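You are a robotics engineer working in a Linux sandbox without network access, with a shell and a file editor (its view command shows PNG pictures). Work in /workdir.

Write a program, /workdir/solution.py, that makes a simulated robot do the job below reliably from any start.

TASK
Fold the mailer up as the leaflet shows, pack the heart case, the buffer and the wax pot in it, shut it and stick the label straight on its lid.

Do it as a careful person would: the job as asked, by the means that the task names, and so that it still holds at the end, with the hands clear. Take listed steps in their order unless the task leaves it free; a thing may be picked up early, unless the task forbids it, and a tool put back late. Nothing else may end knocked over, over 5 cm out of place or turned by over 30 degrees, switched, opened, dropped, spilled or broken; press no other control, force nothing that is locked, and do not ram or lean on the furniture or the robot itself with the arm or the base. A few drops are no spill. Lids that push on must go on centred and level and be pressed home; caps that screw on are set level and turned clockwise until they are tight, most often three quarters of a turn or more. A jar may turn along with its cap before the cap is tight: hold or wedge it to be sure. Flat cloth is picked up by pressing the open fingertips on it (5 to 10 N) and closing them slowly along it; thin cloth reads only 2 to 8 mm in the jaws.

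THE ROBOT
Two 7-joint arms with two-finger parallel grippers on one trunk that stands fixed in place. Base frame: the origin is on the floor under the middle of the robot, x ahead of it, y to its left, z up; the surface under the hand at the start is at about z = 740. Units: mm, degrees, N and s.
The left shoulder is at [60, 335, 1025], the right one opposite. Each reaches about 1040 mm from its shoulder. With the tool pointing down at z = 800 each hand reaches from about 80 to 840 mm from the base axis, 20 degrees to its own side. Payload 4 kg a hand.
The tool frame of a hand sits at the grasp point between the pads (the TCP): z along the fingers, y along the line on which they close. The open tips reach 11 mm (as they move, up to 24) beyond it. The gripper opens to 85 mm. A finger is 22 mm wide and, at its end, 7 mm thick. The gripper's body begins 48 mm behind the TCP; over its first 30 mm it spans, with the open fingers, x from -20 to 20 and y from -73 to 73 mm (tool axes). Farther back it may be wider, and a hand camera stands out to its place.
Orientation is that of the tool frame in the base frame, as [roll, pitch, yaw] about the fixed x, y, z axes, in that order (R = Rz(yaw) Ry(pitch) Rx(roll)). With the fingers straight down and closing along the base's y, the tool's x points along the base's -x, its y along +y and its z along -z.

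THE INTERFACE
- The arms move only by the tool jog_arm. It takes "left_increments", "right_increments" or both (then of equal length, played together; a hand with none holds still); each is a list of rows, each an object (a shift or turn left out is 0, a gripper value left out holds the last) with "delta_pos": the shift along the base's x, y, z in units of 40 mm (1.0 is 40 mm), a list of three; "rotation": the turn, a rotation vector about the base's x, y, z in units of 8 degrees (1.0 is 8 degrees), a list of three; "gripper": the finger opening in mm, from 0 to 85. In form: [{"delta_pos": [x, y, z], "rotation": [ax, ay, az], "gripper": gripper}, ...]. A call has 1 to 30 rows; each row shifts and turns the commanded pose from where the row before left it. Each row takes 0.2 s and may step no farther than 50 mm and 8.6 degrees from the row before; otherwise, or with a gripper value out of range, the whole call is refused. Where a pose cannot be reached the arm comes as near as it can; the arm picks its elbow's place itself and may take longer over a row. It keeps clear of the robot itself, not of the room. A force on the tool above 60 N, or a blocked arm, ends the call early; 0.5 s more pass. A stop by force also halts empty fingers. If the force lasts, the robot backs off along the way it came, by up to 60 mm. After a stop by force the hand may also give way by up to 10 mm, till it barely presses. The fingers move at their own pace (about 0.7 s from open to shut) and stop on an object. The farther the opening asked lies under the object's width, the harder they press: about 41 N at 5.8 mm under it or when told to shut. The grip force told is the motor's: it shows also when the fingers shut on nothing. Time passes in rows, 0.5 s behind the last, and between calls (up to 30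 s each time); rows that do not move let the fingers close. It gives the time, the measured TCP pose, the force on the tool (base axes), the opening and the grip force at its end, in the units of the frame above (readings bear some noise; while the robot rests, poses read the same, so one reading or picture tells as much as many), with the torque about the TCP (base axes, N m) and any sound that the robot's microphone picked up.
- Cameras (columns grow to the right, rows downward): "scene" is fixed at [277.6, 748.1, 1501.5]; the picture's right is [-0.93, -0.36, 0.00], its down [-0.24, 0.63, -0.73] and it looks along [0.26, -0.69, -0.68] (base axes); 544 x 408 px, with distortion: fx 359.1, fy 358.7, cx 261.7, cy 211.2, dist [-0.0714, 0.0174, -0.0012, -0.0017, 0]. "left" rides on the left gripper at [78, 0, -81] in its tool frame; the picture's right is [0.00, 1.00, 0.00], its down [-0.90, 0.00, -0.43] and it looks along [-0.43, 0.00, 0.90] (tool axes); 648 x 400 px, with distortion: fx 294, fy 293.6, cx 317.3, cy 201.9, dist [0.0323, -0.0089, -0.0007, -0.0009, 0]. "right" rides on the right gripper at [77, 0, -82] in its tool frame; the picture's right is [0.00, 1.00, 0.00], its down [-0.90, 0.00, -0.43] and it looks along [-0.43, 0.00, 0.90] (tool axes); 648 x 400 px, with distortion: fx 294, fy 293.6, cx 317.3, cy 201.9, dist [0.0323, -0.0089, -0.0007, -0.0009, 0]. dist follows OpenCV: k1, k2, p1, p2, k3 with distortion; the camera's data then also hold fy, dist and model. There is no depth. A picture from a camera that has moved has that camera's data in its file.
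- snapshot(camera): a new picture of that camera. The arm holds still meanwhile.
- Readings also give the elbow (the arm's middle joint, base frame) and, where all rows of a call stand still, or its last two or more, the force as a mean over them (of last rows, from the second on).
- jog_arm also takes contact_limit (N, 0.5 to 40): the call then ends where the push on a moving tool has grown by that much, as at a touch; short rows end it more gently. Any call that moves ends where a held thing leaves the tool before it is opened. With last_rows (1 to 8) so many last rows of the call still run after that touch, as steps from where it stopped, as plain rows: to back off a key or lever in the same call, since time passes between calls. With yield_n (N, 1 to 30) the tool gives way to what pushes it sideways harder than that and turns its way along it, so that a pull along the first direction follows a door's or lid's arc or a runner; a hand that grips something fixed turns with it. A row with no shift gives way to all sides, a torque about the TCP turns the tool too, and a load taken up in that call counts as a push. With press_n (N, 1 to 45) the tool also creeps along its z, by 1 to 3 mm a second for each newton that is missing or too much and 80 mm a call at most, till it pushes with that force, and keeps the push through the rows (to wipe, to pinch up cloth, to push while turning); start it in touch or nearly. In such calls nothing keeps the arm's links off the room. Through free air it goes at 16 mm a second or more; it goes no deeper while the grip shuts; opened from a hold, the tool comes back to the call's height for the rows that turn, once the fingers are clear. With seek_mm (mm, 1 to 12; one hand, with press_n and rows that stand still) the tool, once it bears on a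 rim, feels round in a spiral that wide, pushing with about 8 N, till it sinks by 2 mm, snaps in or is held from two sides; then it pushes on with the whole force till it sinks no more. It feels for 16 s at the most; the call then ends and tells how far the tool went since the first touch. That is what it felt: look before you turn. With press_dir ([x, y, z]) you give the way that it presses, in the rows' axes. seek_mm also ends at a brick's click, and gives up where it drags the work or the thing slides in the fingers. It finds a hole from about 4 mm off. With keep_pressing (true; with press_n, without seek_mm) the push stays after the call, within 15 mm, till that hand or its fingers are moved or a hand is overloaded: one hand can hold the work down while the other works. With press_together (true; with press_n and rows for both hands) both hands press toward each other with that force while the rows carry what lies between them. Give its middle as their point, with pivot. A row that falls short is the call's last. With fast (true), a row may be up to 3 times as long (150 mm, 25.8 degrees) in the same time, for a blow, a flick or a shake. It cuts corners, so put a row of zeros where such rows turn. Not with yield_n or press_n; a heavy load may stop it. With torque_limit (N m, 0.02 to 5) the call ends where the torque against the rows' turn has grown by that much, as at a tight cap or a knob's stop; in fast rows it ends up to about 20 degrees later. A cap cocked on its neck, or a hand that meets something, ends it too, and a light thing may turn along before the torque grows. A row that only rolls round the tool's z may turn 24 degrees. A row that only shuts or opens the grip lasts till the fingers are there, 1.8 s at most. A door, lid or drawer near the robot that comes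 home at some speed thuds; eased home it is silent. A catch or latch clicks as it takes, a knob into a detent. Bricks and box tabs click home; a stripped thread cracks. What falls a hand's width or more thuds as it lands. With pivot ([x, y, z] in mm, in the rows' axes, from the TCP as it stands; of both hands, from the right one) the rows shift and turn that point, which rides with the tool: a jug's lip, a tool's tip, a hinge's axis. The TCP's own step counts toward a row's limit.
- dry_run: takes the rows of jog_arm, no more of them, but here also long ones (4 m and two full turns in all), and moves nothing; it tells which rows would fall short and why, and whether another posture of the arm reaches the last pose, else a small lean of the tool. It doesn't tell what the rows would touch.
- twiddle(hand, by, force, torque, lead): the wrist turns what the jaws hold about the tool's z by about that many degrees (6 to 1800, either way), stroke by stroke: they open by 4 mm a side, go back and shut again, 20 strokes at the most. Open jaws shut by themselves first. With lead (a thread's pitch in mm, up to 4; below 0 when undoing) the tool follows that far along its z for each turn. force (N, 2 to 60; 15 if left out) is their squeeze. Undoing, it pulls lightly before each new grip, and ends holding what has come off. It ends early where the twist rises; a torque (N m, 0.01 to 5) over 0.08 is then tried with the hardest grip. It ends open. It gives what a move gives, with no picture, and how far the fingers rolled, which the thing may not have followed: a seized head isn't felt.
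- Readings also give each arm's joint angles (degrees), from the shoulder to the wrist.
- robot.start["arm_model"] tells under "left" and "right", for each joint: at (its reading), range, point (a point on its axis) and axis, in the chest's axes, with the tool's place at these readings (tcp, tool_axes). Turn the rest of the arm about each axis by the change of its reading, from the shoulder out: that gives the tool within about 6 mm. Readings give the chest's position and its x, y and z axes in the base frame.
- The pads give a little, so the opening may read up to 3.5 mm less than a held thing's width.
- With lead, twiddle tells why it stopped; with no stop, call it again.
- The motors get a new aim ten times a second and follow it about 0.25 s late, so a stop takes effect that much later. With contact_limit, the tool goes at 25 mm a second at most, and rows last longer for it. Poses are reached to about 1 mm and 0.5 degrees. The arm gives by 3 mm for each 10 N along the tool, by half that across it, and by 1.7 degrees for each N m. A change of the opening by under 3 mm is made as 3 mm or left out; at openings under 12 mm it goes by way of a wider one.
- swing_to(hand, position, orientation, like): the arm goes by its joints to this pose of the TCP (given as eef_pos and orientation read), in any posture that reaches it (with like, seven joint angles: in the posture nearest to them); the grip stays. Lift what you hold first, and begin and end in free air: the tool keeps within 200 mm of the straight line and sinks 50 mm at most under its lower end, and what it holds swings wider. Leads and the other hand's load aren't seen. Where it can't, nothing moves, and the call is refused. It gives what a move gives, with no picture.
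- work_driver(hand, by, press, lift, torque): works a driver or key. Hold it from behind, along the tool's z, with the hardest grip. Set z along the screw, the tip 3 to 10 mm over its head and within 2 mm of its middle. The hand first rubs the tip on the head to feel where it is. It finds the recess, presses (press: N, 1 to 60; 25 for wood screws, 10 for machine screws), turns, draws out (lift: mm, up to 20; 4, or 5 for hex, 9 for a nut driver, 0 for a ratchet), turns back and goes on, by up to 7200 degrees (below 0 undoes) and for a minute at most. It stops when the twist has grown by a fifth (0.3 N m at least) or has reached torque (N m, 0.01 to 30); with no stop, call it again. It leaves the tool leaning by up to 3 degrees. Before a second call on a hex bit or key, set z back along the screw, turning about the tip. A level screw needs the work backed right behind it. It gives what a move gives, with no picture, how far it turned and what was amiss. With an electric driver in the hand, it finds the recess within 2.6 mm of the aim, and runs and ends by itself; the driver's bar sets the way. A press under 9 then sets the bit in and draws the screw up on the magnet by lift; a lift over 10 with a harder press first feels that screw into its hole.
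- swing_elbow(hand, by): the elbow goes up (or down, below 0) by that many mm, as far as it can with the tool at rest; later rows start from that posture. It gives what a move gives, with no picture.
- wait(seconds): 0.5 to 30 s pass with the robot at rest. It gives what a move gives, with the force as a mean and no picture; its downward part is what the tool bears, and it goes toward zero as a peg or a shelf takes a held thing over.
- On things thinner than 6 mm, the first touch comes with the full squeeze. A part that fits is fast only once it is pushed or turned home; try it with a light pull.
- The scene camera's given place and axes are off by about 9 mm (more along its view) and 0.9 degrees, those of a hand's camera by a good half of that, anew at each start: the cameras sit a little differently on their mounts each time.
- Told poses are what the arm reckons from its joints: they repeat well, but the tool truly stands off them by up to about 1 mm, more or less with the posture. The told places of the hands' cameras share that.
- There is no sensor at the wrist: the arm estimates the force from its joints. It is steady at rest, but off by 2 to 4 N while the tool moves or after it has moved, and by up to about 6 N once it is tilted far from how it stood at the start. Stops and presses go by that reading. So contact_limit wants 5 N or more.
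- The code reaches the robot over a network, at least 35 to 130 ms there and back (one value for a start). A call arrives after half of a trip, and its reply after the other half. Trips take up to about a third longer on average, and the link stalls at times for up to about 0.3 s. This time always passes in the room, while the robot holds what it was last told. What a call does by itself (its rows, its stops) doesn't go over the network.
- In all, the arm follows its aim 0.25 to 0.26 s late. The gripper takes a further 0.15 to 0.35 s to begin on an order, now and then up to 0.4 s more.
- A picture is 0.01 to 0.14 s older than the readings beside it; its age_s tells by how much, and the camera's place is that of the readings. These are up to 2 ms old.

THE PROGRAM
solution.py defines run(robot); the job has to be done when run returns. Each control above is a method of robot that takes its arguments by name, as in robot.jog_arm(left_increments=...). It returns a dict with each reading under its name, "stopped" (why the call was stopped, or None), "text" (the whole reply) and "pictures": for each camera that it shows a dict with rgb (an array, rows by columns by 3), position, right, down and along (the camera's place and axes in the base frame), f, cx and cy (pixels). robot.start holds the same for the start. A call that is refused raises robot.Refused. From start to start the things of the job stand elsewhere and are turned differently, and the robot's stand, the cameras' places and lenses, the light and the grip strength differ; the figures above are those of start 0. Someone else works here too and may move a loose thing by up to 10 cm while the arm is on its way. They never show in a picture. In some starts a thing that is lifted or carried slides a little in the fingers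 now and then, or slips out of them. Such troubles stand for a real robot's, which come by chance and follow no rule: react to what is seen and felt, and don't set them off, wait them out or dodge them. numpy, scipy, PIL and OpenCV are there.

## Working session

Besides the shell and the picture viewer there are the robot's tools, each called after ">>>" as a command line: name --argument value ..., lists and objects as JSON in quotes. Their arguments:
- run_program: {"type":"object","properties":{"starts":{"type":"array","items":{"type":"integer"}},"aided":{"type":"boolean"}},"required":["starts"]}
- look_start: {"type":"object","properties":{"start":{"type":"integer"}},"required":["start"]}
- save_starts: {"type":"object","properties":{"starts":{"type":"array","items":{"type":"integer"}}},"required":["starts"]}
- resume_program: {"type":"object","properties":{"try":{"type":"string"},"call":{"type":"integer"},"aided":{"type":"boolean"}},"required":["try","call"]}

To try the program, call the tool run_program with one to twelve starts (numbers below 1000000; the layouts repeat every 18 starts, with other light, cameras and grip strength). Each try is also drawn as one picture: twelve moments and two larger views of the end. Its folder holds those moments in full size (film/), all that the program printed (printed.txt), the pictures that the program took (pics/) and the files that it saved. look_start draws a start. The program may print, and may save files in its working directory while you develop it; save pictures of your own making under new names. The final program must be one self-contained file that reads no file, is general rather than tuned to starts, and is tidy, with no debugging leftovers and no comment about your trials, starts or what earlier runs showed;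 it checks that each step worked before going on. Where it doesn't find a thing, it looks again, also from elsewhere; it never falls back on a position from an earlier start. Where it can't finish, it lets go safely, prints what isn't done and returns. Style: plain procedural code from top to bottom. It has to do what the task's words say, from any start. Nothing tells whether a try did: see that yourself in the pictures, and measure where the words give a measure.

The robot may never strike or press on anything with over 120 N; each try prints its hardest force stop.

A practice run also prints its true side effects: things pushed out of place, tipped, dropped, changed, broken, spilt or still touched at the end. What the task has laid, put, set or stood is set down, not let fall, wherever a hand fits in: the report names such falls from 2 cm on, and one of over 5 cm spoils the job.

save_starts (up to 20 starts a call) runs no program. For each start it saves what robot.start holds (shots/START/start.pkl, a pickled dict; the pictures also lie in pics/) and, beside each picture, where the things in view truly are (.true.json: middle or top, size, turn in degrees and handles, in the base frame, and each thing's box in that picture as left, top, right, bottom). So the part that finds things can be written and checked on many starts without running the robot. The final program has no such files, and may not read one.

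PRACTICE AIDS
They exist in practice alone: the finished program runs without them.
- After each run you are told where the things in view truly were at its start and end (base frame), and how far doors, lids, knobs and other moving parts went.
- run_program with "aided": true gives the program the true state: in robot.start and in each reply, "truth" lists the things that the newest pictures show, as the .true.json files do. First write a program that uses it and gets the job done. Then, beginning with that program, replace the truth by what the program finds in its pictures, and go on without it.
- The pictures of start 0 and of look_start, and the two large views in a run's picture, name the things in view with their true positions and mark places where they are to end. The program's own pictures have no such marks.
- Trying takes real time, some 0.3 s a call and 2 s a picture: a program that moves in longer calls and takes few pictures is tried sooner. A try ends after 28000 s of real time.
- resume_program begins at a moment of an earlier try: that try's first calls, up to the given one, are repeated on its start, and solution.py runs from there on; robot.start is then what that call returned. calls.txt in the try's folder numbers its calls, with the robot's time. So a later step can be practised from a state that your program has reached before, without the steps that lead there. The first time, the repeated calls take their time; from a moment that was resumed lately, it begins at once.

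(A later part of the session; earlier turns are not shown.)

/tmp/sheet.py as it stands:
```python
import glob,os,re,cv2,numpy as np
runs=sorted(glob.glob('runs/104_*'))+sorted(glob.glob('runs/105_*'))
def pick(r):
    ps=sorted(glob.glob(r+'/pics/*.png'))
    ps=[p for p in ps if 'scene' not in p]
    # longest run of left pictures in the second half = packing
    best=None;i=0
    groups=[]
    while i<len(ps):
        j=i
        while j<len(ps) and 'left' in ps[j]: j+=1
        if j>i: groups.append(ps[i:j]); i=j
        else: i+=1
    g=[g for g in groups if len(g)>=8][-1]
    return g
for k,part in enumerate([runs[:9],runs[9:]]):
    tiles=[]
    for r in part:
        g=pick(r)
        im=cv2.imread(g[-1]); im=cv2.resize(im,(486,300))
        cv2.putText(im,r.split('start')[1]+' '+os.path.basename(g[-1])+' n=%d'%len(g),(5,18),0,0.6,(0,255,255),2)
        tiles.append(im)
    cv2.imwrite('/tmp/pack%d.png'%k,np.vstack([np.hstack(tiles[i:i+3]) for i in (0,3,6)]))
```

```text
truly, parts that move: mailer right outer wall turns from 90 (shut) to 0 (open) degrees: -0 at the start, -0 to 90.4 on the way, 89.6 at the end; mailer right back ear turns from 90 (shut) to 0 (open) degrees: -0 at the start, -1.2 to 158.3 on the way, 89.5 at the end; mailer back wall turns from 90 (shut) to 0 (open) degrees: 0 at the start, -0.2 to 91 on the way, 90.8 at the end; mailer right wall top turns from 90 (shut) to 0 (open) degrees: 0 at the start, -0.2 to 95.9 on the way, 91.9 at the end; mailer right front ear turns from 90 (shut) to 0 (open) degrees: -0 at the start, -37.3 to 155.7 on the way, 89.5 at the end; mailer right inner wall turns from 90 (shut) to 0 (open) degrees: 0 at the start, 0 to 111.2 on the way, 87.5 at the end; mailer right lid wing turns from 90 (shut) to 0 (open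) degrees: -0 at the start, -2.1 to 172 on the way, 99.8 at the end; mailer front wall turns from 90 (shut) to 0 (open) degrees: -0 at the start, -0 to 149.4 on the way, 89.4 at the end
The mailer is folded, packed, shut and labelled.

start 54057: the program ran to its end; ended at 562 s after 267 calls; force stops 0; side effects: none; picture: runs/106_start54057/film.png
truly, at the start (base frame, mm): mailer middle [551.0, -88.0, 741.0], turned -98.0 degrees; heart case middle [825.0, 155.0, 748.0], turned 106.0 degrees; mailer inside top [555.0, -89.0, 743.0], turned -98.0 degrees; buffer middle [592.0, 339.0, 748.0], turned -6.0 degrees; wax pot middle [721.0, 196.0, 748.0], turned -19.0 degrees; label middle [655.0, -420.0, 815.0], turned -69.0 degrees; mailer right outer wall middle [532.0, -223.0, 741.0], turned to -0.0 degrees (shut 90.0, open 0.0); mailer right front ear middle [440.0, -195.0, 741.0], turned to -0.0 degrees (shut 90.0, open 0.0); mailer right wall top middle [526.0, -263.0, 741.0], turned to 0.0 degrees (shut 90.0, open 0.0); mailer right inner wall middle [520.0, -303.0, 741.0], turned to 0.0 degrees (shut 90.0, open 0.0); mailer right back ear middle [628.0, -222.0, 741.0], turned to 0.0 degrees (shut 90.0, open 0.0); mailer left inner wall middle [582.0, 127.0, 741.0], turned to 0.0 degrees (shut 90.0, open 0.0); mailer front wall middle [456.0, -75.0, 741.0], turned to -0.0 degrees (shut 90.0, open 0.0); mailer left wall top middle [577.0, 87.0, 741.0], turned to 0.0 degrees (shut 90.0, open 0.0); mailer back wall middle [647.0, -102.0, 741.0], turned to -0.0 degrees (shut 90.0, open 0.0); mailer left front ear middle [474.0, 45.0, 741.0], turned to -0.0 degrees (shut 90.0, open 0.0)
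truly, at the end (base frame, mm): mailer middle [509.0, -6.0, 741.0], turned -90.0 degrees; label middle [507.0, -29.0, 816.0], turned -90.0 degrees; mailer left wall top middle [509.0, 89.0, 816.0], turned to 92.2 degrees (shut 90.0, open 0.0); mailer lid middle [509.0, -6.0, 814.0], turned to 91.5 degrees (shut 90.0, open 0.0); mailer right wall top middle [509.0, -101.0, 817.0], turned to 90.1 degrees (shut 90.0, open 0.0); mailer right lid wing middle [511.0, -88.0, 787.0], turned to 99.8 degrees (shut 90.0, open 0.0); mailer left lid wing middle [511.0, 78.0, 786.0], turned to 96.1 degrees (shut 90.0, open 0.0); mailer front wall middle [449.0, -6.0, 779.0], turned to 89.4 degrees (shut 90.0, open 0.0); mailer tuck flap middle [452.0, -6.0, 778.0], turned to 88.2 degrees (shut 90.0, open 0.0); mailer left outer wall middle [509.0, 92.0, 779.0], turned to 89.6 degrees (shut 90.0, open 0.0); mailer right front ear middle [476.0, -101.0, 778.0], turned to 89.5 degrees (shut 90.0, open 0.0); mailer right inner wall middle [509.0, -97.0, 780.0], turned to 89.3 degrees (shut 90.0, open 0.0); mailer left inner wall middle [509.0, 85.0, 779.0], turned to 87.3 degrees (shut 90.0, open 0.0); mailer right outer wall middle [509.0, -105.0, 779.0], turned to 89.6 degrees (shut 90.0, open 0.0); mailer back wall middle [567.0, -6.0, 779.0], turned to 90.8 degrees (shut 90.0, open 0.0); label feeder middle [690.0, -407.0, 777.0], turned -69.0 degrees
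truly, parts that move: mailer right outer wall turns from 90 (shut) to 0 (open) degrees: -0 at the start, -0 to 90.4 on the way, 89.6 at the end; mailer right front ear turns from 90 (shut) to 0 (open) degrees: -0 at the start, -41.5 to 155.2 on the way, 89.5 at the end; mailer right wall top turns from 90 (shut) to 0 (open) degrees: 0 at the start, -0.2 to 92.9 on the way, 90.1 at the end; mailer right inner wall turns from 90 (shut) to 0 (open) degrees: 0 at the start, -0.1 to 111 on the way, 89.3 at the end; mailer right back ear turns from 90 (shut) to 0 (open) degrees: 0 at the start, -1.1 to 157 on the way, 89.5 at the end; mailer left inner wall turns from 90 (shut) to 0 (open) degrees: 0 at the start, 0 to 106.3 on the way, 87.3 at the end; mailer front wall turns from 90 (shut) to 0 (open) degrees: -0 at the start, -0 to 150.4 on the way, 89.4 at the end; mailer left wall top turns from 90 (shut) to 0 (open) degrees: 0 at the start, 0 to 99.5 on the way, 92.2 at the end
The mailer is folded, packed, shut and labelled.

start 54076: the program ran to its end; ended at 435 s after 226 calls; force stops 0; side effects: none; picture: runs/106_start54076/film.png
truly, at the start (base frame, mm): mailer middle [432.0, 4.0, 741.0], turned -92.0 degrees; heart case middle [497.0, 365.0, 748.0], turned 126.0 degrees; mailer inside top [436.0, 4.0, 743.0], turned -92.0 degrees; buffer middle [780.0, 267.0, 748.0], turned 25.0 degrees; wax pot middle [618.0, 237.0, 748.0], turned 114.0 degrees; label middle [661.0, -321.0, 815.0], turned -90.0 degrees; mailer left inner wall middle [441.0, 221.0, 741.0], turned to 0.0 degrees (shut 90.0, open 0.0); mailer left wall top middle [439.0, 181.0, 741.0], turned to 0.0 degrees (shut 90.0, open 0.0); mailer right back ear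 middle [522.0, -121.0, 741.0], turned to 0.0 degrees (shut 90.0, open 0.0); mailer left outer wall middle [438.0, 140.0, 741.0], turned to -0.0 degrees (shut 90.0, open 0.0); mailer left back ear middle [532.0, 122.0, 741.0], turned to 0.0 degrees (shut 90.0, open 0.0); mailer right lid wing middle [618.0, -119.0, 741.0], turned to 0.0 degrees (shut 90.0, open 0.0); mailer right outer wall middle [426.0, -132.0, 741.0], turned to -0.0 degrees (shut 90.0, open 0.0); mailer right wall top middle [424.0, -172.0, 741.0], turned to 0.0 degrees (shut 90.0, open 0.0); mailer back wall middle [528.0, 0.0, 741.0], turned to -0.0 degrees (shut 90.0, open 0.0); mailer right inner wall middle [423.0, -213.0, 741.0], turned to 0.0 degrees (shut 90.0, open 0.0)
truly, at the end (base frame, mm): mailer middle [427.0, 6.0, 741.0], turned -89.0 degrees; label middle [425.0, -15.0, 816.0], turned -90.0 degrees; mailer lid middle [428.0, 6.0, 814.0], turned to 91.5 degrees (shut 90.0, open 0.0); mailer left wall top middle [427.0, 101.0, 816.0], turned to 93.2 degrees (shut 90.0, open 0.0); mailer right wall top middle [428.0, -89.0, 816.0], turned to 93.1 degrees (shut 90.0, open 0.0); mailer right lid wing middle [430.0, -76.0, 787.0], turned to 99.8 degrees (shut 90.0, open 0.0); mailer left lid wing middle [429.0, 89.0, 786.0], turned to 98.5 degrees (shut 90.0, open 0.0); mailer left outer wall middle [426.0, 105.0, 779.0], turned to 89.7 degrees (shut 90.0, open 0.0); mailer front wall middle [368.0, 5.0, 779.0], turned to 89.4 degrees (shut 90.0, open 0.0); mailer tuck flap middle [371.0, 5.0, 778.0], turned to 88.2 degrees (shut 90.0, open 0.0); mailer left inner wall middle [427.0, 97.0, 779.0], turned to 86.2 degrees (shut 90.0, open 0.0); mailer right inner wall middle [428.0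, -85.0, 779.0], turned to 86.4 degrees (shut 90.0, open 0.0); mailer right front ear middle [395.0, -89.0, 778.0], turned to 89.5 degrees (shut 90.0, open 0.0); mailer right outer wall middle [428.0, -93.0, 779.0], turned to 89.7 degrees (shut 90.0, open 0.0); mailer left front ear middle [394.0, 101.0, 778.0], turned to 89.5 degrees (shut 90.0, open 0.0); mailer back wall middle [486.0, 7.0, 779.0], turned to 90.8 degrees (shut 90.0, open 0.0)
truly, parts that move: mailer left inner wall turns from 90 (shut) to 0 (open) degrees: 0 at the start, 0 to 109.2 on the way, 86.2 at the end; mailer left wall top turns from 90 (shut) to 0 (open) degrees: 0 at the start, 0 to 99.6 on the way, 93.2 at the end; mailer right back ear turns from 90 (shut) to 0 (open) degrees: 0 at the start, -1 to 159.9 on the way, 89.5 at the end; mailer left outer wall turns from 90 (shut) to 0 (open) degrees: -0 at the start, -0.1 to 90.3 on the way, 89.7 at the end; mailer left back ear turns from 90 (shut) to 0 (open) degrees: 0 at the start, -0.3 to 159.4 on the way, 89.5 at the end; mailer right lid wing turns from 90 (shut) to 0 (open) degrees: 0 at the start, -1.6 to 172 on the way, 99.8 at the end; mailer right outer wall turns from 90 (shut) to 0 (open) degrees: -0 at the start, -0 to 90.4 on the way, 89.7 at the end; mailer right wall top turns from 90 (shut) to 0 (open) degrees: 0 at the start, -0.1 to 99.1 on the way, 93.1 at the end
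The mailer is folded, packed, shut and labelled.

start 54095: the program ran to its end; ended at 506 s after 241 calls; force stops 0; side effects: none; picture: runs/106_start54095/film.png
truly, at the start (base frame, mm): mailer middle [488.0, 28.0, 741.0], turned -68.0 degrees; heart case middle [530.0, 355.0, 748.0], turned -172.0 degrees; mailer inside top [492.0, 30.0, 743.0], turned -68.0 degrees; buffer middle [654.0, 406.0, 748.0], turned -48.0 degrees; wax pot middle [362.0, 319.0, 748.0], turned -11.0 degrees; label middle [629.0, -342.0, 815.0], turned -52.0 degrees; mailer right outer wall middle [538.0, -98.0, 741.0], turned to -0.0 degrees (shut 90.0, open 0.0); mailer right wall top middle [553.0, -136.0, 741.0], turned to 0.0 degrees (shut 90.0, open 0.0); mailer right back ear middle [621.0, -50.0, 741.0], turned to 0.0 degrees (shut 90.0, open 0.0); mailer right inner wall middle [568.0, -174.0, 741.0], turned to 0.0 degrees (shut 90.0, open 0.0); mailer right front ear middle [444.0, -120.0, 741.0], turned to -0.0 degrees (shut 90.0, open 0.0); mailer back wall middle [578.0, 64.0, 741.0], turned to -0.0 degrees (shut 90.0, open 0.0); mailer front wall middle [398.0, -7.0, 741.0], turned to -0.0 degrees (shut 90.0, open 0.0); mailer right lid wing middle [708.0, -8.0, 741.0], turned to 0.0 degrees (shut 90.0, open 0.0); mailer left inner wall middle [408.0, 230.0, 741.0], turned to 0.0 degrees (shut 90.0, open 0.0); mailer left wall top middle [423.0, 193.0, 741.0], turned to 0.0 degrees (shut 90.0, open 0.0)
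truly, at the end (base frame, mm): mailer middle [436.0, 35.0, 741.0], turned -90.0 degrees; label middle [435.0, 16.0, 816.0], turned -90.0 degrees; mailer lid middle [436.0, 35.0, 814.0], turned to 91.5 degrees (shut 90.0, open 0.0); mailer left wall top middle [435.0, 130.0, 816.0], turned to 94.2 degrees (shut 90.0, open 0.0); mailer right wall top middle [436.0, -60.0, 816.0], turned to 93.2 degrees (shut 90.0, open 0.0); mailer right lid wing middle [438.0, -47.0, 787.0], turned to 99.9 degrees (shut 90.0, open 0.0); mailer left lid wing middle [438.0, 118.0, 786.0], turned to 97.9 degrees (shut 90.0, open 0.0); mailer left outer wall middle [435.0, 134.0, 779.0], turned to 89.7 degrees (shut 90.0, open 0.0); mailer right inner wall middle [436.0, -56.0, 779.0], turned to 86.2 degrees (shut 90.0, open 0.0); mailer front wall middle [377.0, 35.0, 779.0], turned to 89.4 degrees (shut 90.0, open 0.0); mailer tuck flap middle [380.0, 35.0, 778.0], turned to 88.2 degrees (shut 90.0, open 0.0); mailer right front ear middle [404.0, -60.0, 778.0], turned to 89.5 degrees (shut 90.0, open 0.0); mailer left inner wall middle [435.0, 127.0, 779.0], turned to 85.2 degrees (shut 90.0, open 0.0); mailer right outer wall middle [436.0, -63.0, 779.0], turned to 89.7 degrees (shut 90.0, open 0.0); mailer back wall middle [494.0, 36.0, 779.0], turned to 90.8 degrees (shut 90.0, open 0.0); label feeder middle [658.0, -319.0, 777.0], turned -52.0 degrees
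truly, parts that move: mailer right outer wall turns from 90 (shut) to 0 (open) degrees: -0 at the start, -0 to 90.4 on the way, 89.7 at the end; mailer right wall top turns from 90 (shut) to 0 (open) degrees: 0 at the start, -0.1 to 97.9 on the way, 93.2 at the end; mailer right back ear turns from 90 (shut) to 0 (open) degrees: 0 at the start, -1.1 to 160.2 on the way, 89.5 at the end; mailer right inner wall turns from 90 (shut) to 0 (open) degrees: 0 at the start, 0 to 110.6 on the way, 86.2 at the end; mailer right front ear turns from 90 (shut) to 0 (open) degrees: -0 at the start, -48.2 to 152.1 on the way, 89.5 at the end; mailer back wall turns from 90 (shut) to 0 (open) degrees: -0 at the start, -0.1 to 91 on the way, 90.8 at the end; mailer front wall turns from 90 (shut) to 0 (open) degrees: -0 at the start, -0 to 152.2 on the way, 89.4 at the end; mailer right lid wing turns from 90 (shut) to 0 (open) degrees: 0 at the start, -1.5 to 172 on the way, 99.9 at the end
The mailer is folded, packed, shut and labelled.

start 54114: the program ran to its end; ended at 452 s after 227 calls; force stops 0; side effects: none; picture: runs/106_start54114/film.png
truly, at the start (base frame, mm): mailer middle [562.0, -5.0, 741.0], turned -98.0 degrees; heart case middle [581.0, 424.0, 748.0], turned 111.0 degrees; mailer inside top [566.0, -6.0, 743.0], turned -98.0 degrees; buffer middle [695.0, 470.0, 748.0], turned 170.0 degrees; wax pot middle [479.0, 242.0, 748.0], turned 52.0 degrees; label middle [740.0, -332.0, 815.0], turned -60.0 degrees; mailer right front ear middle [450.0, -111.0, 741.0], turned to -0.0 degrees (shut 90.0, open 0.0); mailer front wall middle [466.0, 9.0, 741.0], turned to 0.0 degrees (shut 90.0, open 0.0); mailer right outer wall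 middle [542.0, -140.0, 741.0], turned to -0.0 degrees (shut 90.0, open 0.0); mailer right wall top middle [536.0, -180.0, 741.0], turned to 0.0 degrees (shut 90.0, open 0.0); mailer right inner wall middle [531.0, -220.0, 741.0], turned to 0.0 degrees (shut 90.0, open 0.0); mailer left front ear middle [485.0, 129.0, 741.0], turned to -0.0 degrees (shut 90.0, open 0.0); mailer right back ear middle [638.0, -139.0, 741.0], turned to 0.0 degrees (shut 90.0, open 0.0); mailer back wall middle [657.0, -19.0, 741.0], turned to -0.0 degrees (shut 90.0, open 0.0); mailer left outer wall middle [581.0, 130.0, 741.0], turned to -0.0 degrees (shut 90.0, open 0.0); mailer left wall top middle [587.0, 170.0, 741.0], turned to 0.0 degrees (shut 90.0, open 0.0)
truly, at the end (base frame, mm): mailer middle [514.0, 34.0, 741.0], turned -86.0 degrees; label middle [514.0, 13.0, 816.0], turned -87.0 degrees; mailer left wall top middle [507.0, 129.0, 816.0], turned to 90.7 degrees (shut 90.0, open 0.0); mailer right wall top middle [521.0, -61.0, 817.0], turned to 89.0 degrees (shut 90.0, open 0.0); mailer lid middle [514.0, 34.0, 814.0], turned to 91.5 degrees (shut 90.0, open 0.0); mailer right lid wing middle [522.0, -48.0, 787.0], turned to 99.7 degrees (shut 90.0, open 0.0); mailer front wall middle [455.0, 30.0, 779.0], turned to 89.4 degrees (shut 90.0, open 0.0); mailer right front ear middle [488.0, -63.0, 778.0], turned to 89.5 degrees (shut 90.0, open 0.0); mailer tuck flap middle [458.0, 30.0, 778.0], turned to 88.2 degrees (shut 90.0, open 0.0); mailer left outer wall middle [507.0, 132.0, 779.0], turned to 89.6 degrees (shut 90.0, open 0.0); mailer right inner wall middle [520.0, -57.0, 780.0], turned to 90.4 degrees (shut 90.0, open 0.0); mailer left inner wall middle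 [508.0, 125.0, 779.0], turned to 88.8 degrees (shut 90.0, open 0.0); mailer right outer wall middle [521.0, -64.0, 779.0], turned to 89.6 degrees (shut 90.0, open 0.0); mailer back wall middle [572.0, 38.0, 779.0], turned to 90.8 degrees (shut 90.0, open 0.0)
truly, parts that move: mailer right front ear turns from 90 (shut) to 0 (open) degrees: -0 at the start, -27.9 to 154 on the way, 89.5 at the end; mailer front wall turns from 90 (shut) to 0 (open) degrees: 0 at the start, 0 to 147.2 on the way, 89.4 at the end; mailer right outer wall turns from 90 (shut) to 0 (open) degrees: -0 at the start, -0 to 90.4 on the way, 89.6 at the end; mailer right wall top turns from 90 (shut) to 0 (open) degrees: 0 at the start, -0.2 to 91.7 on the way, 89 at the end; mailer right inner wall turns from 90 (shut) to 0 (open) degrees: 0 at the start, 0 to 111.6 on the way, 90.4 at the end; mailer left front ear turns from 90 (shut) to 0 (open) degrees: -0 at the start, -27.9 to 157.5 on the way, 89.5 at the end; mailer right back ear turns from 90 (shut) to 0 (open) degrees: 0 at the start, -1.1 to 157.9 on the way, 89.5 at the end; mailer back wall turns from 90 (shut) to 0 (open) degrees: -0 at the start, -0.3 to 91 on the way, 90.8 at the end
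The mailer is folded, packed, shut and labelled.

start 54133: the program ran to its end; ended at 466 s after 236 calls; force stops 0; side effects: none; picture: runs/106_start54133/film.png
truly, at the start (base frame, mm): mailer middle [548.0, -105.0, 741.0], turned -71.0 degrees; heart case middle [576.0, 352.0, 748.0], turned -28.0 degrees; mailer inside top [552.0, -104.0, 743.0], turned -71.0 degrees; buffer middle [800.0, 145.0, 748.0], turned -54.0 degrees; wax pot middle [762.0, 273.0, 748.0], turned -68.0 degrees; label middle [677.0, -445.0, 815.0], turned -103.0 degrees; mailer left inner wall middle [479.0, 101.0, 741.0], turned to 0.0 degrees (shut 90.0, open 0.0); mailer right front ear middle [496.0, -251.0, 741.0], turned to -0.0 degrees (shut 90.0, open 0.0); mailer left wall top middle [491.0, 62.0, 741.0], turned to 0.0 degrees (shut 90.0, open 0.0); mailer right outer wall middle [591.0, -234.0, 741.0], turned to -0.0 degrees (shut 90.0, open 0.0); mailer front wall middle [457.0, -136.0, 741.0], turned to -0.0 degrees (shut 90.0, open 0.0); mailer right wall top middle [604.0, -273.0, 741.0], turned to 0.0 degrees (shut 90.0, open 0.0); mailer left outer wall middle [505.0, 24.0, 741.0], turned to -0.0 degrees (shut 90.0, open 0.0); mailer left back ear middle [599.0, 40.0, 741.0], turned to 0.0 degrees (shut 90.0, open 0.0); mailer right inner wall middle [617.0, -311.0, 741.0], turned to 0.0 degrees (shut 90.0, open 0.0); mailer right back ear middle [677.0, -190.0, 741.0], turned to 0.0 degrees (shut 90.0, open 0.0)
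truly, at the end (base frame, mm): mailer middle [498.0, -33.0, 741.0], turned -86.0 degrees; label middle [497.0, -53.0, 816.0], turned -87.0 degrees; mailer lid middle [498.0, -33.0, 814.0], turned to 91.5 degrees (shut 90.0, open 0.0); mailer left wall top middle [492.0, 62.0, 816.0], turned to 92.4 degrees (shut 90.0, open 0.0); mailer right wall top middle [504.0, -128.0, 816.0], turned to 93.2 degrees (shut 90.0, open 0.0); mailer right lid wing middle [505.0, -115.0, 787.0], turned to 99.9 degrees (shut 90.0, open 0.0); mailer front wall middle [439.0, -36.0, 779.0], turned to 89.4 degrees (shut 90.0, open 0.0); mailer left lid wing middle [495.0, 50.0, 786.0], turned to 98.3 degrees (shut 90.0, open 0.0); mailer tuck flap middle [442.0, -36.0, 778.0], turned to 88.2 degrees (shut 90.0, open 0.0); mailer left outer wall middle [492.0, 66.0, 779.0], turned to 89.6 degrees (shut 90.0, open 0.0); mailer left inner wall middle [492.0, 59.0, 779.0], turned to 87.1 degrees (shut 90.0, open 0.0); mailer right front ear middle [471.0, -130.0, 778.0], turned to 89.5 degrees (shut 90.0, open 0.0); mailer right inner wall middle [504.0, -124.0, 779.0], turned to 86.2 degrees (shut 90.0, open 0.0); mailer right outer wall middle [504.0, -131.0, 779.0], turned to 89.7 degrees (shut 90.0, open 0.0); mailer back wall middle [556.0, -29.0, 779.0], turned to 90.8 degrees (shut 90.0, open 0.0)
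truly, parts that move: mailer left inner wall turns from 90 (shut) to 0 (open) degrees: 0 at the start, 0 to 101.7 on the way, 87.1 at the end; mailer right front ear turns from 90 (shut) to 0 (open) degrees: -0 at the start, -43.6 to 155.8 on the way, 89.5 at the end; mailer left wall top turns from 90 (shut) to 0 (open) degrees: 0 at the start, 0 to 99.5 on the way, 92.4 at the end; mailer right outer wall turns from 90 (shut) to 0 (open) degrees: -0 at the start, -0 to 90.4 on the way, 89.7 at the end; mailer front wall turns from 90 (shut) to 0 (open) degrees: -0 at the start, -0 to 150.9 on the way, 89.4 at the end; mailer right wall top turns from 90 (shut) to 0 (open) degrees: 0 at the start, -0.2 to 98.1 on the way, 93.2 at the end; mailer left outer wall turns from 90 (shut) to 0 (open) degrees: -0 at the start, -0 to 90.3 on the way, 89.6 at the end; mailer left back ear turns from 90 (shut) to 0 (open) degrees: 0 at the start, -0.3 to 157.3 on the way, 89.5 at the end
The mailer is folded, packed, shut and labelled.

start 54152: the program ran to its end; ended at 420 s after 222 calls; force stops 0; side effects: none; picture: runs/106_start54152/film.png
truly, at the start (base frame, mm): mailer middle [560.0, -95.0, 741.0], turned -80.0 degrees; heart case middle [574.0, 363.0, 748.0], turned 50.0 degrees; mailer inside top [564.0, -95.0, 743.0], turned -80.0 degrees; buffer middle [732.0, 261.0, 748.0], turned -151.0 degrees; wax pot middle [448.0, 279.0, 748.0], turned -90.0 degrees; label middle [744.0, -374.0, 815.0], turned -116.0 degrees; mailer right front ear middle [488.0, -231.0, 741.0], turned to -0.0 degrees (shut 90.0, open 0.0); mailer front wall middle [466.0, -112.0, 741.0], turned to -0.0 degrees (shut 90.0, open 0.0); mailer right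 outer wall middle [584.0, -229.0, 741.0], turned to -0.0 degrees (shut 90.0, open 0.0); mailer right wall top middle [591.0, -269.0, 741.0], turned to 0.0 degrees (shut 90.0, open 0.0); mailer right inner wall middle [598.0, -309.0, 741.0], turned to 0.0 degrees (shut 90.0, open 0.0); mailer left inner wall middle [523.0, 119.0, 741.0], turned to 0.0 degrees (shut 90.0, open 0.0); mailer right back ear middle [675.0, -198.0, 741.0], turned to 0.0 degrees (shut 90.0, open 0.0); mailer back wall middle [656.0, -79.0, 741.0], turned to -0.0 degrees (shut 90.0, open 0.0); mailer left front ear middle [446.0, 8.0, 741.0], turned to -0.0 degrees (shut 90.0, open 0.0); mailer left wall top middle [530.0, 79.0, 741.0], turned to 0.0 degrees (shut 90.0, open 0.0)
truly, at the end (base frame, mm): mailer middle [510.0, -6.0, 741.0], turned -86.0 degrees; label middle [510.0, -28.0, 816.0], turned -86.0 degrees; mailer lid middle [510.0, -6.0, 814.0], turned to 91.5 degrees (shut 90.0, open 0.0); mailer left wall top middle [503.0, 88.0, 816.0], turned to 92.2 degrees (shut 90.0, open 0.0); mailer right wall top middle [517.0, -101.0, 816.0], turned to 92.4 degrees (shut 90.0, open 0.0); mailer right lid wing middle [518.0, -88.0, 787.0], turned to 99.7 degrees (shut 90.0, open 0.0); mailer front wall middle [451.0, -11.0, 779.0], turned to 89.4 degrees (shut 90.0, open 0.0); mailer tuck flap middle [454.0, -11.0, 778.0], turned to 88.2 degrees (shut 90.0, open 0.0); mailer left lid wing middle [506.0, 76.0, 787.0], turned to 98.9 degrees (shut 90.0, open 0.0); mailer left outer wall middle [503.0, 92.0, 779.0], turned to 89.6 degrees (shut 90.0, open 0.0); mailer right front ear middle [484.0, -104.0, 778.0], turned to 89.5 degrees (shut 90.0, open 0.0); mailer right inner wall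 middle [517.0, -98.0, 779.0], turned to 87.0 degrees (shut 90.0, open 0.0); mailer left inner wall middle [503.0, 85.0, 779.0], turned to 87.3 degrees (shut 90.0, open 0.0); mailer right outer wall middle [517.0, -105.0, 779.0], turned to 89.6 degrees (shut 90.0, open 0.0); mailer back wall middle [568.0, -2.0, 779.0], turned to 90.8 degrees (shut 90.0, open 0.0)
truly, parts that move: mailer right front ear turns from 90 (shut) to 0 (open) degrees: -0 at the start, -37.1 to 152.5 on the way, 89.5 at the end; mailer front wall turns from 90 (shut) to 0 (open) degrees: -0 at the start, -0 to 149.3 on the way, 89.4 at the end; mailer right outer wall turns from 90 (shut) to 0 (open) degrees: -0 at the start, -0 to 90.4 on the way, 89.6 at the end; mailer right wall top turns from 90 (shut) to 0 (open) degrees: 0 at the start, -0.2 to 93.3 on the way, 92.4 at the end; mailer right inner wall turns from 90 (shut) to 0 (open) degrees: 0 at the start, 0 to 104.4 on the way, 87 at the end; mailer left inner wall turns from 90 (shut) to 0 (open) degrees: 0 at the start, 0 to 108.6 on the way, 87.3 at the end; mailer right back ear turns from 90 (shut) to 0 (open) degrees: 0 at the start, -0.9 to 160 on the way, 89.5 at the end; mailer back wall turns from 90 (shut) to 0 (open) degrees: -0 at the start, -0.5 to 91 on the way, 90.8 at the end
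The mailer is folded, packed, shut and labelled.

start 54171: the program ran to its end; ended at 449 s after 233 calls; force stops 0; side effects: none; picture: runs/106_start54171/film.png
truly, at the start (base frame, mm): mailer middle [501.0, -23.0, 741.0], turned -101.0 degrees; heart case middle [708.0, 351.0, 748.0], turned -68.0 degrees; mailer inside top [505.0, -24.0, 743.0], turned -101.0 degrees; buffer middle [448.0, 313.0, 748.0], turned 167.0 degrees; wax pot middle [599.0, 272.0, 748.0], turned -38.0 degrees; label middle [613.0, -332.0, 815.0], turned -104.0 degrees; mailer right outer wall middle [476.0, -157.0, 741.0], turned to -0.0 degrees (shut 90.0, open 0.0); mailer right back ear middle [572.0, -160.0, 741.0], turned to 0.0 degrees (shut 90.0, open 0.0); mailer right wall top middle [468.0, -197.0, 741.0], turned to 0.0 degrees (shut 90.0, open 0.0); mailer right inner wall middle [460.0, -236.0, 741.0], turned to 0.0 degrees (shut 90.0, open 0.0); mailer left inner wall middle [542.0, 190.0, 741.0], turned to 0.0 degrees (shut 90.0, open 0.0); mailer left wall top middle [535.0, 151.0, 741.0], turned to 0.0 degrees (shut 90.0, open 0.0); mailer back wall middle [596.0, -41.0, 741.0], turned to -0.0 degrees (shut 90.0, open 0.0); mailer right front ear middle [385.0, -124.0, 741.0], turned to -0.0 degrees (shut 90.0, open 0.0); mailer right lid wing middle [667.0, -172.0, 741.0], turned to 0.0 degrees (shut 90.0, open 0.0); mailer left front ear middle [431.0, 114.0, 741.0], turned to -0.0 degrees (shut 90.0, open 0.0)
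truly, at the end (base frame, mm): mailer middle [468.0, 69.0, 741.0], turned -87.0 degrees; label middle [470.0, 48.0, 816.0], turned -87.0 degrees; mailer right wall top middle [474.0, -26.0, 817.0], turned to 89.8 degrees (shut 90.0, open 0.0); mailer left wall top middle [463.0, 164.0, 816.0], turned to 92.5 degrees (shut 90.0, open 0.0); mailer lid middle [469.0, 69.0, 814.0], turned to 91.5 degrees (shut 90.0, open 0.0); mailer right lid wing middle [475.0, -13.0, 787.0], turned to 99.8 degrees (shut 90.0, open 0.0); mailer right inner wall middle [473.0, -23.0, 780.0], turned to 89.6 degrees (shut 90.0, open 0.0); mailer right front ear middle [441.0, -28.0, 778.0], turned to 89.5 degrees (shut 90.0, open 0.0); mailer left outer wall middle [463.0, 167.0, 779.0], turned to 89.7 degrees (shut 90.0, open 0.0); mailer front wall middle [409.0, 65.0, 779.0], turned to 89.4 degrees (shut 90.0, open 0.0); mailer tuck flap middle [412.0, 66.0, 778.0], turned to 88.2 degrees (shut 90.0, open 0.0); mailer right outer wall middle [474.0, -30.0, 779.0], turned to 89.6 degrees (shut 90.0, open 0.0); mailer left inner wall middle [464.0, 160.0, 779.0], turned to 86.9 degrees (shut 90.0, open 0.0); mailer back wall middle [527.0, 72.0, 779.0], turned to 90.8 degrees (shut 90.0, open 0.0)
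truly, parts that move: mailer right outer wall turns from 90 (shut) to 0 (open) degrees: -0 at the start, -0 to 90.4 on the way, 89.6 at the end; mailer right back ear turns from 90 (shut) to 0 (open) degrees: 0 at the start, -1.3 to 150.6 on the way, 89.5 at the end; mailer right wall top turns from 90 (shut) to 0 (open) degrees: 0 at the start, -0.2 to 92.3 on the way, 89.8 at the end; mailer right inner wall turns from 90 (shut) to 0 (open) degrees: 0 at the start, 0 to 110.7 on the way, 89.6 at the end; mailer left inner wall turns from 90 (shut) to 0 (open) degrees: 0 at the start, 0 to 103.6 on the way, 86.9 at the end; mailer left wall top turns from 90 (shut) to 0 (open) degrees: 0 at the start, 0 to 99.6 on the way, 92.5 at the end; mailer back wall turns from 90 (shut) to 0 (open) degrees: -0 at the start, -0.4 to 91 on the way, 90.8 at the end; mailer right front ear turns from 90 (shut) to 0 (open) degrees: -0 at the start, -37.9 to 158.1 on the way, 89.5 at the end
The mailer is folded, packed, shut and labelled.

start 54190: the program ran to its end; ended at 472 s after 228 calls; force stops 0; side effects: none; picture: runs/106_start54190/film.png
truly, at the start (base frame, mm): mailer middle [537.0, -95.0, 741.0], turned -98.0 degrees; heart case middle [672.0, 281.0, 748.0], turned -176.0 degrees; mailer inside top [541.0, -96.0, 743.0], turned -98.0 degrees; buffer middle [710.0, 83.0, 748.0], turned -168.0 degrees; wax pot middle [555.0, 263.0, 748.0], turned 35.0 degrees; label middle [731.0, -433.0, 815.0], turned -106.0 degrees; mailer right inner wall middle [507.0, -310.0, 741.0], turned to 0.0 degrees (shut 90.0, open 0.0); mailer right wall top middle [512.0, -270.0, 741.0], turned to 0.0 degrees (shut 90.0, open 0.0); mailer right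 outer wall middle [518.0, -230.0, 741.0], turned to -0.0 degrees (shut 90.0, open 0.0); mailer right back ear middle [614.0, -229.0, 741.0], turned to 0.0 degrees (shut 90.0, open 0.0); mailer right front ear middle [426.0, -202.0, 741.0], turned to -0.0 degrees (shut 90.0, open 0.0); mailer right lid wing middle [710.0, -236.0, 741.0], turned to 0.0 degrees (shut 90.0, open 0.0); mailer back wall middle [632.0, -109.0, 741.0], turned to -0.0 degrees (shut 90.0, open 0.0); label feeder middle [767.0, -444.0, 777.0], turned -106.0 degrees; mailer front wall middle [441.0, -82.0, 741.0], turned to -0.0 degrees (shut 90.0, open 0.0); mailer lid middle [726.0, -122.0, 741.0], turned to -0.0 degrees (shut 90.0, open 0.0)
truly, at the end (base frame, mm): mailer middle [489.0, -46.0, 741.0], turned -85.0 degrees; label middle [490.0, -68.0, 816.0], turned -86.0 degrees; mailer lid middle [489.0, -46.0, 814.0], turned to 91.5 degrees (shut 90.0, open 0.0); mailer left wall top middle [481.0, 48.0, 817.0], turned to 89.6 degrees (shut 90.0, open 0.0); mailer right wall top middle [496.0, -141.0, 816.0], turned to 91.0 degrees (shut 90.0, open 0.0); mailer right lid wing middle [497.0, -128.0, 787.0], turned to 99.8 degrees (shut 90.0, open 0.0); mailer left lid wing middle [484.0, 36.0, 786.0], turned to 98.4 degrees (shut 90.0, open 0.0); mailer front wall middle [429.0, -51.0, 779.0], turned to 89.4 degrees (shut 90.0, open 0.0); mailer tuck flap middle [432.0, -51.0, 778.0], turned to 88.2 degrees (shut 90.0, open 0.0); mailer left outer wall middle [481.0, 52.0, 779.0], turned to 89.6 degrees (shut 90.0, open 0.0); mailer left inner wall middle [481.0, 45.0, 780.0], turned to 89.9 degrees (shut 90.0, open 0.0); mailer left back ear middle [513.0, 51.0, 777.0], turned to 89.5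 degrees (shut 90.0, open 0.0); mailer right inner wall middle [496.0, -138.0, 779.0], turned to 88.5 degrees (shut 90.0, open 0.0); mailer right front ear middle [464.0, -144.0, 778.0], turned to 89.5 degrees (shut 90.0, open 0.0); mailer right outer wall middle [497.0, -145.0, 779.0], turned to 89.6 degrees (shut 90.0, open 0.0); mailer back wall middle [547.0, -42.0, 779.0], turned to 90.8 degrees (shut 90.0, open 0.0)
truly, parts that move: mailer right inner wall turns from 90 (shut) to 0 (open) degrees: 0 at the start, 0 to 111.1 on the way, 88.5 at the end; mailer right wall top turns from 90 (shut) to 0 (open) degrees: 0 at the start, -0.2 to 93.7 on the way, 91 at the end; mailer right outer wall turns from 90 (shut) to 0 (open) degrees: -0 at the start, -0 to 90.4 on the way, 89.6 at the end; mailer right back ear turns from 90 (shut) to 0 (open) degrees: 0 at the start, -1.3 to 158.3 on the way, 89.5 at the end; mailer right front ear turns from 90 (shut) to 0 (open) degrees: -0 at the start, -35 to 155.2 on the way, 89.5 at the end; mailer right lid wing turns from 90 (shut) to 0 (open) degrees: 0 at the start, -1.5 to 172 on the way, 99.8 at the end; mailer back wall turns from 90 (shut) to 0 (open) degrees: -0 at the start, -0 to 91 on the way, 90.8 at the end; mailer front wall turns from 90 (shut) to 0 (open) degrees: -0 at the start, -0 to 148.8 on the way, 89.4 at the end
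The mailer is folded, packed, shut and labelled.

start 54209: the program ran to its end; ended at 474 s after 236 calls; force stops 0; side effects: none; picture: runs/106_start54209/film.png
truly, at the start (base frame, mm): mailer middle [575.0, 139.0, 741.0], turned -86.0 degrees; heart case middle [710.0, 449.0, 748.0], turned -174.0 degrees; mailer inside top [579.0, 140.0, 743.0], turned -86.0 degrees; buffer middle [457.0, 309.0, 748.0], turned -162.0 degrees; wax pot middle [548.0, 467.0, 748.0], turned 55.0 degrees; label middle [782.0, -228.0, 815.0], turned -116.0 degrees; mailer right inner wall middle [591.0, -77.0, 741.0], turned to 0.0 degrees (shut 90.0, open 0.0); mailer right wall top middle [588.0, -37.0, 741.0], turned to 0.0 degrees (shut 90.0, open 0.0); mailer left inner wall middle [559.0, 356.0, 741.0], turned to 0.0 degrees (shut 90.0, open 0.0); mailer left wall top middle [562.0, 316.0, 741.0], turned to 0.0 degrees (shut 90.0, open 0.0); mailer right outer wall middle [585.0, 4.0, 741.0], turned to -0.0 degrees (shut 90.0, open 0.0); mailer right front ear middle [489.0, 11.0, 741.0], turned to -0.0 degrees (shut 90.0, open 0.0); mailer left outer wall middle [565.0, 275.0, 741.0], turned to -0.0 degrees (shut 90.0, open 0.0); mailer left front ear middle [471.0, 254.0, 741.0], turned to -0.0 degrees (shut 90.0, open 0.0); mailer right back ear middle [679.0, 25.0, 741.0], turned to 0.0 degrees (shut 90.0, open 0.0); mailer left back ear middle [661.0, 267.0, 741.0], turned to 0.0 degrees (shut 90.0, open 0.0)
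truly, at the end (base frame, mm): mailer middle [527.0, 99.0, 741.0], turned -82.0 degrees; label middle [528.0, 76.0, 816.0], turned -83.0 degrees; mailer right wall top middle [540.0, 5.0, 817.0], turned to 86.3 degrees (shut 90.0, open 0.0); mailer left wall top middle [514.0, 194.0, 816.0], turned to 91.3 degrees (shut 90.0, open 0.0); mailer lid middle [528.0, 100.0, 814.0], turned to 91.5 degrees (shut 90.0, open 0.0); mailer right lid wing middle [541.0, 18.0, 787.0], turned to 99.9 degrees (shut 90.0, open 0.0); mailer right front ear middle [508.0, 1.0, 778.0], turned to 89.5 degrees (shut 90.0, open 0.0); mailer front wall middle [468.0, 91.0, 779.0], turned to 89.4 degrees (shut 90.0, open 0.0); mailer tuck flap middle [471.0, 92.0, 778.0], turned to 88.2 degrees (shut 90.0, open 0.0); mailer right inner wall middle [540.0, 9.0, 780.0], turned to 93.2 degrees (shut 90.0, open 0.0); mailer left outer wall middle [514.0, 197.0, 779.0], turned to 89.6 degrees (shut 90.0, open 0.0); mailer right outer wall middle [541.0, 2.0, 779.0], turned to 89.7 degrees (shut 90.0, open 0.0); mailer left inner wall middle [515.0, 190.0, 779.0], turned to 88.1 degrees (shut 90.0, open 0.0); mailer back wall middle [585.0, 108.0, 779.0], turned to 90.8 degrees (shut 90.0, open 0.0)
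truly, parts that move: mailer right inner wall turns from 90 (shut) to 0 (open) degrees: 0 at the start, 0 to 110.5 on the way, 93.2 at the end; mailer right wall top turns from 90 (shut) to 0 (open) degrees: 0 at the start, -0.1 to 88.4 on the way, 86.3 at the end; mailer left inner wall turns from 90 (shut) to 0 (open) degrees: 0 at the start, 0 to 104.6 on the way, 88.1 at the end; mailer left wall top turns from 90 (shut) to 0 (open) degrees: 0 at the start, 0 to 99.6 on the way, 91.3 at the end; mailer right outer wall turns from 90 (shut) to 0 (open) degrees: -0 at the start, -0 to 90.4 on the way, 89.7 at the end; mailer right front ear turns from 90 (shut) to 0 (open) degrees: -0 at the start, -32.7 to 152.5 on the way, 89.5 at the end; mailer left outer wall turns from 90 (shut) to 0 (open) degrees: -0 at the start, -0 to 90.3 on the way, 89.6 at the end; mailer left front ear turns from 90 (shut) to 0 (open) degrees: -0 at the start, -32.7 to 157.9 on the way, 89.5 at the end
The mailer is folded, packed, shut and labelled.
```

```bash
cd /workdir; cat > /tmp/sheet3.py <<'E'
import glob,os,sys,cv2,numpy as np
exec(open('/tmp/sheet.py').read().split('for k,part')[0])
runs=sorted(glob.glob('runs/%s_*'%sys.argv[1]))
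t=[]
for r in runs:
    g=pick(r); s=r.split('start')[1]
    a=cv2.resize(cv2.imread(g[-1])[0:300,100:560],(264,172)); cv2.putText(a,s+' n=%d'%len(g),(3,14),0,0.5,(0,255,255),1)
    b=cv2.resize(cv2.imread(sorted(glob.glob(r+'/pics/*_right.png'))[-1])[0:300,100:560],(264,172))
    t+= [a,b]
    print(s,len(g),[os.path.basename(p)[:3] for p in g])
while len(t)%6: t.append(np.zeros_like(t[0]))
cv2.imwrite('/tmp/end.png',np.vstack([np.hstack(t[i:i+6]) for i in range(0,len(t),6)]))
E
python /tmp/sheet3.py 106
```

```text
54000 11 ['118', '120', '126', '134', '136', '142', '150', '152', '157', '164', '165']
54019 11 ['138', '140', '146', '154', '156', '162', '169', '171', '177', '184', '185']
54038 11 ['126', '128', '134', '141', '144', '149', '157', '159', '165', '171', '172']
54057 11 ['160', '162', '168', '175', '177', '183', '190', '193', '198', '205', '206']
54076 12 ['125', '128', '133', '141', '143', '151', '152', '156', '158', '163', '170', '171']
54095 18 ['118', '120', '129', '130', '133', '135', '137', '142', '144', '150', '157', '160', '165', '173', '175', '180', '187', '188']
54114 11 ['126', '128', '134', '141', '144', '149', '157', '159', '164', '171', '172']
54133 11 ['136', '138', '144', '152', '154', '159', '167', '169', '175', '181', '182']
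54152 11 ['120', '123', '128', '136', '138', '144', '152', '154', '159', '166', '167']
54171 11 ['132', '134', '140', '147', '149', '155', '163', '165', '170', '177', '178']
54190 11 ['128', '130', '136', '143', '146', '151', '159', '161', '167', '173', '174']
54209 11 ['134', '137', '142', '150', '152', '158', '165', '168', '173', '180', '181']
```

View /tmp/end.png

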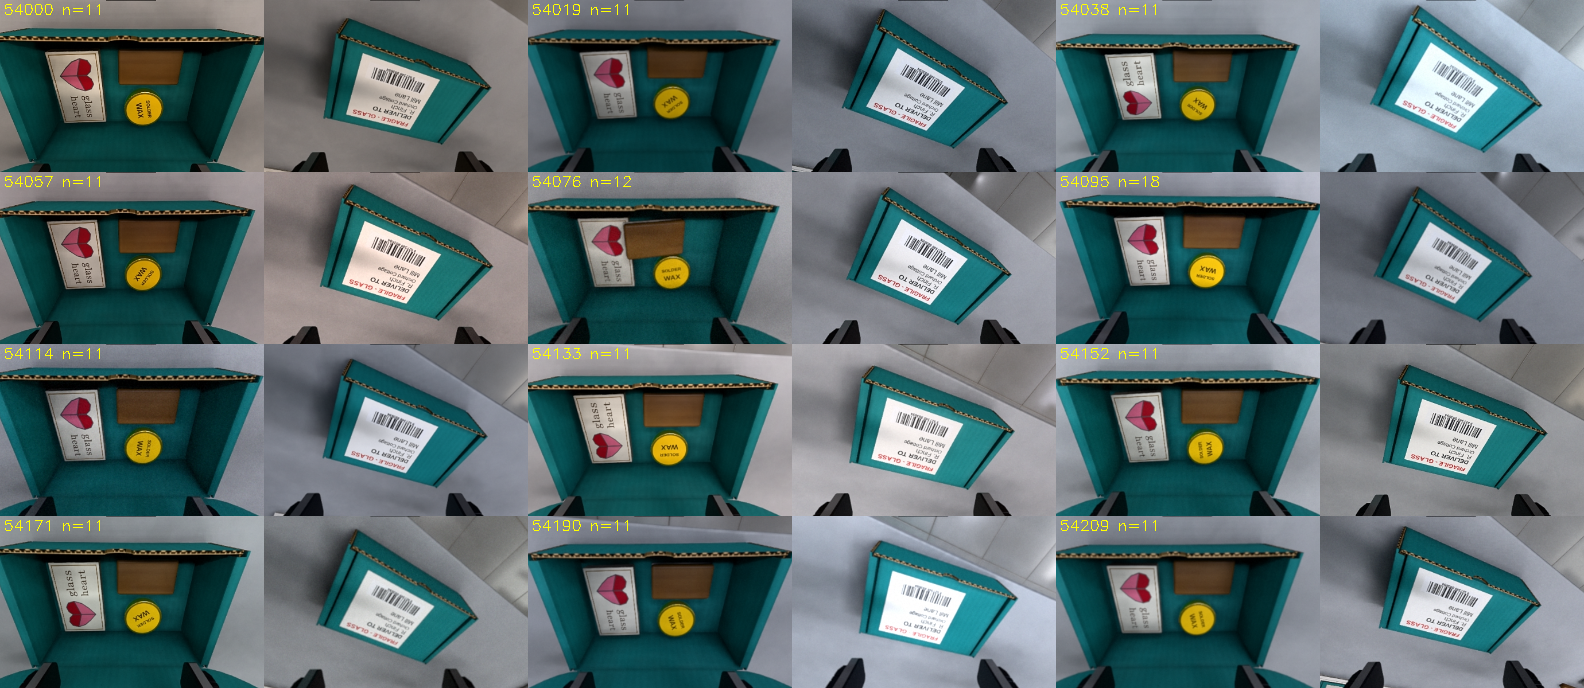

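```bash
cd /workdir; cat > /tmp/sheet4.py <<'E'
import glob,os,sys,cv2,numpy as np
exec(open('/tmp/sheet.py').read().split('for k,part')[0])
rows=[]
for r in sys.argv[1:]:
    g=pick(r); t=[]
    for p in g:
        im=cv2.resize(cv2.imread(p),(270,167)); cv2.putText(im,r[-5:]+' '+os.path.basename(p)[:3],(3,14),0,0.5,(0,255,255),1); t.append(im)
    while len(t)%6: t.append(np.zeros((167,270,3),np.uint8))
    rows+= [np.hstack(t[i:i+6]) for i in range(0,len(t),6)]
cv2.imwrite('/tmp/x0.png',np.vstack(rows))
E
python /tmp/sheet4.py runs/106_start54076 runs/106_start54095; sed -n 118,140p runs/106_start54076/calls.txt | tr '\n' ';'
```

```text
118 234.1 s jog_arm;119 236.0 s jog_arm;120 239.8 s jog_arm;121 242.2 s jog_arm;122 243.0 s jog_arm;123 244.3 s jog_arm;124 244.4 s snapshot;125 244.5 s snapshot;126 247.3 s jog_arm;127 248.7 s jog_arm;128 248.8 s snapshot;129 251.1 s jog_arm;130 251.2 s snapshot;131 252.4 s jog_arm;132 254.3 s jog_arm;133 256.7 s jog_arm;134 259.5 s jog_arm;135 259.6 s snapshot;136 260.8 s jog_arm;137 262.6 s jog_arm;138 264.1 s jog_arm;139 266.1 s jog_arm;140 267.2 s jog_arm;
```

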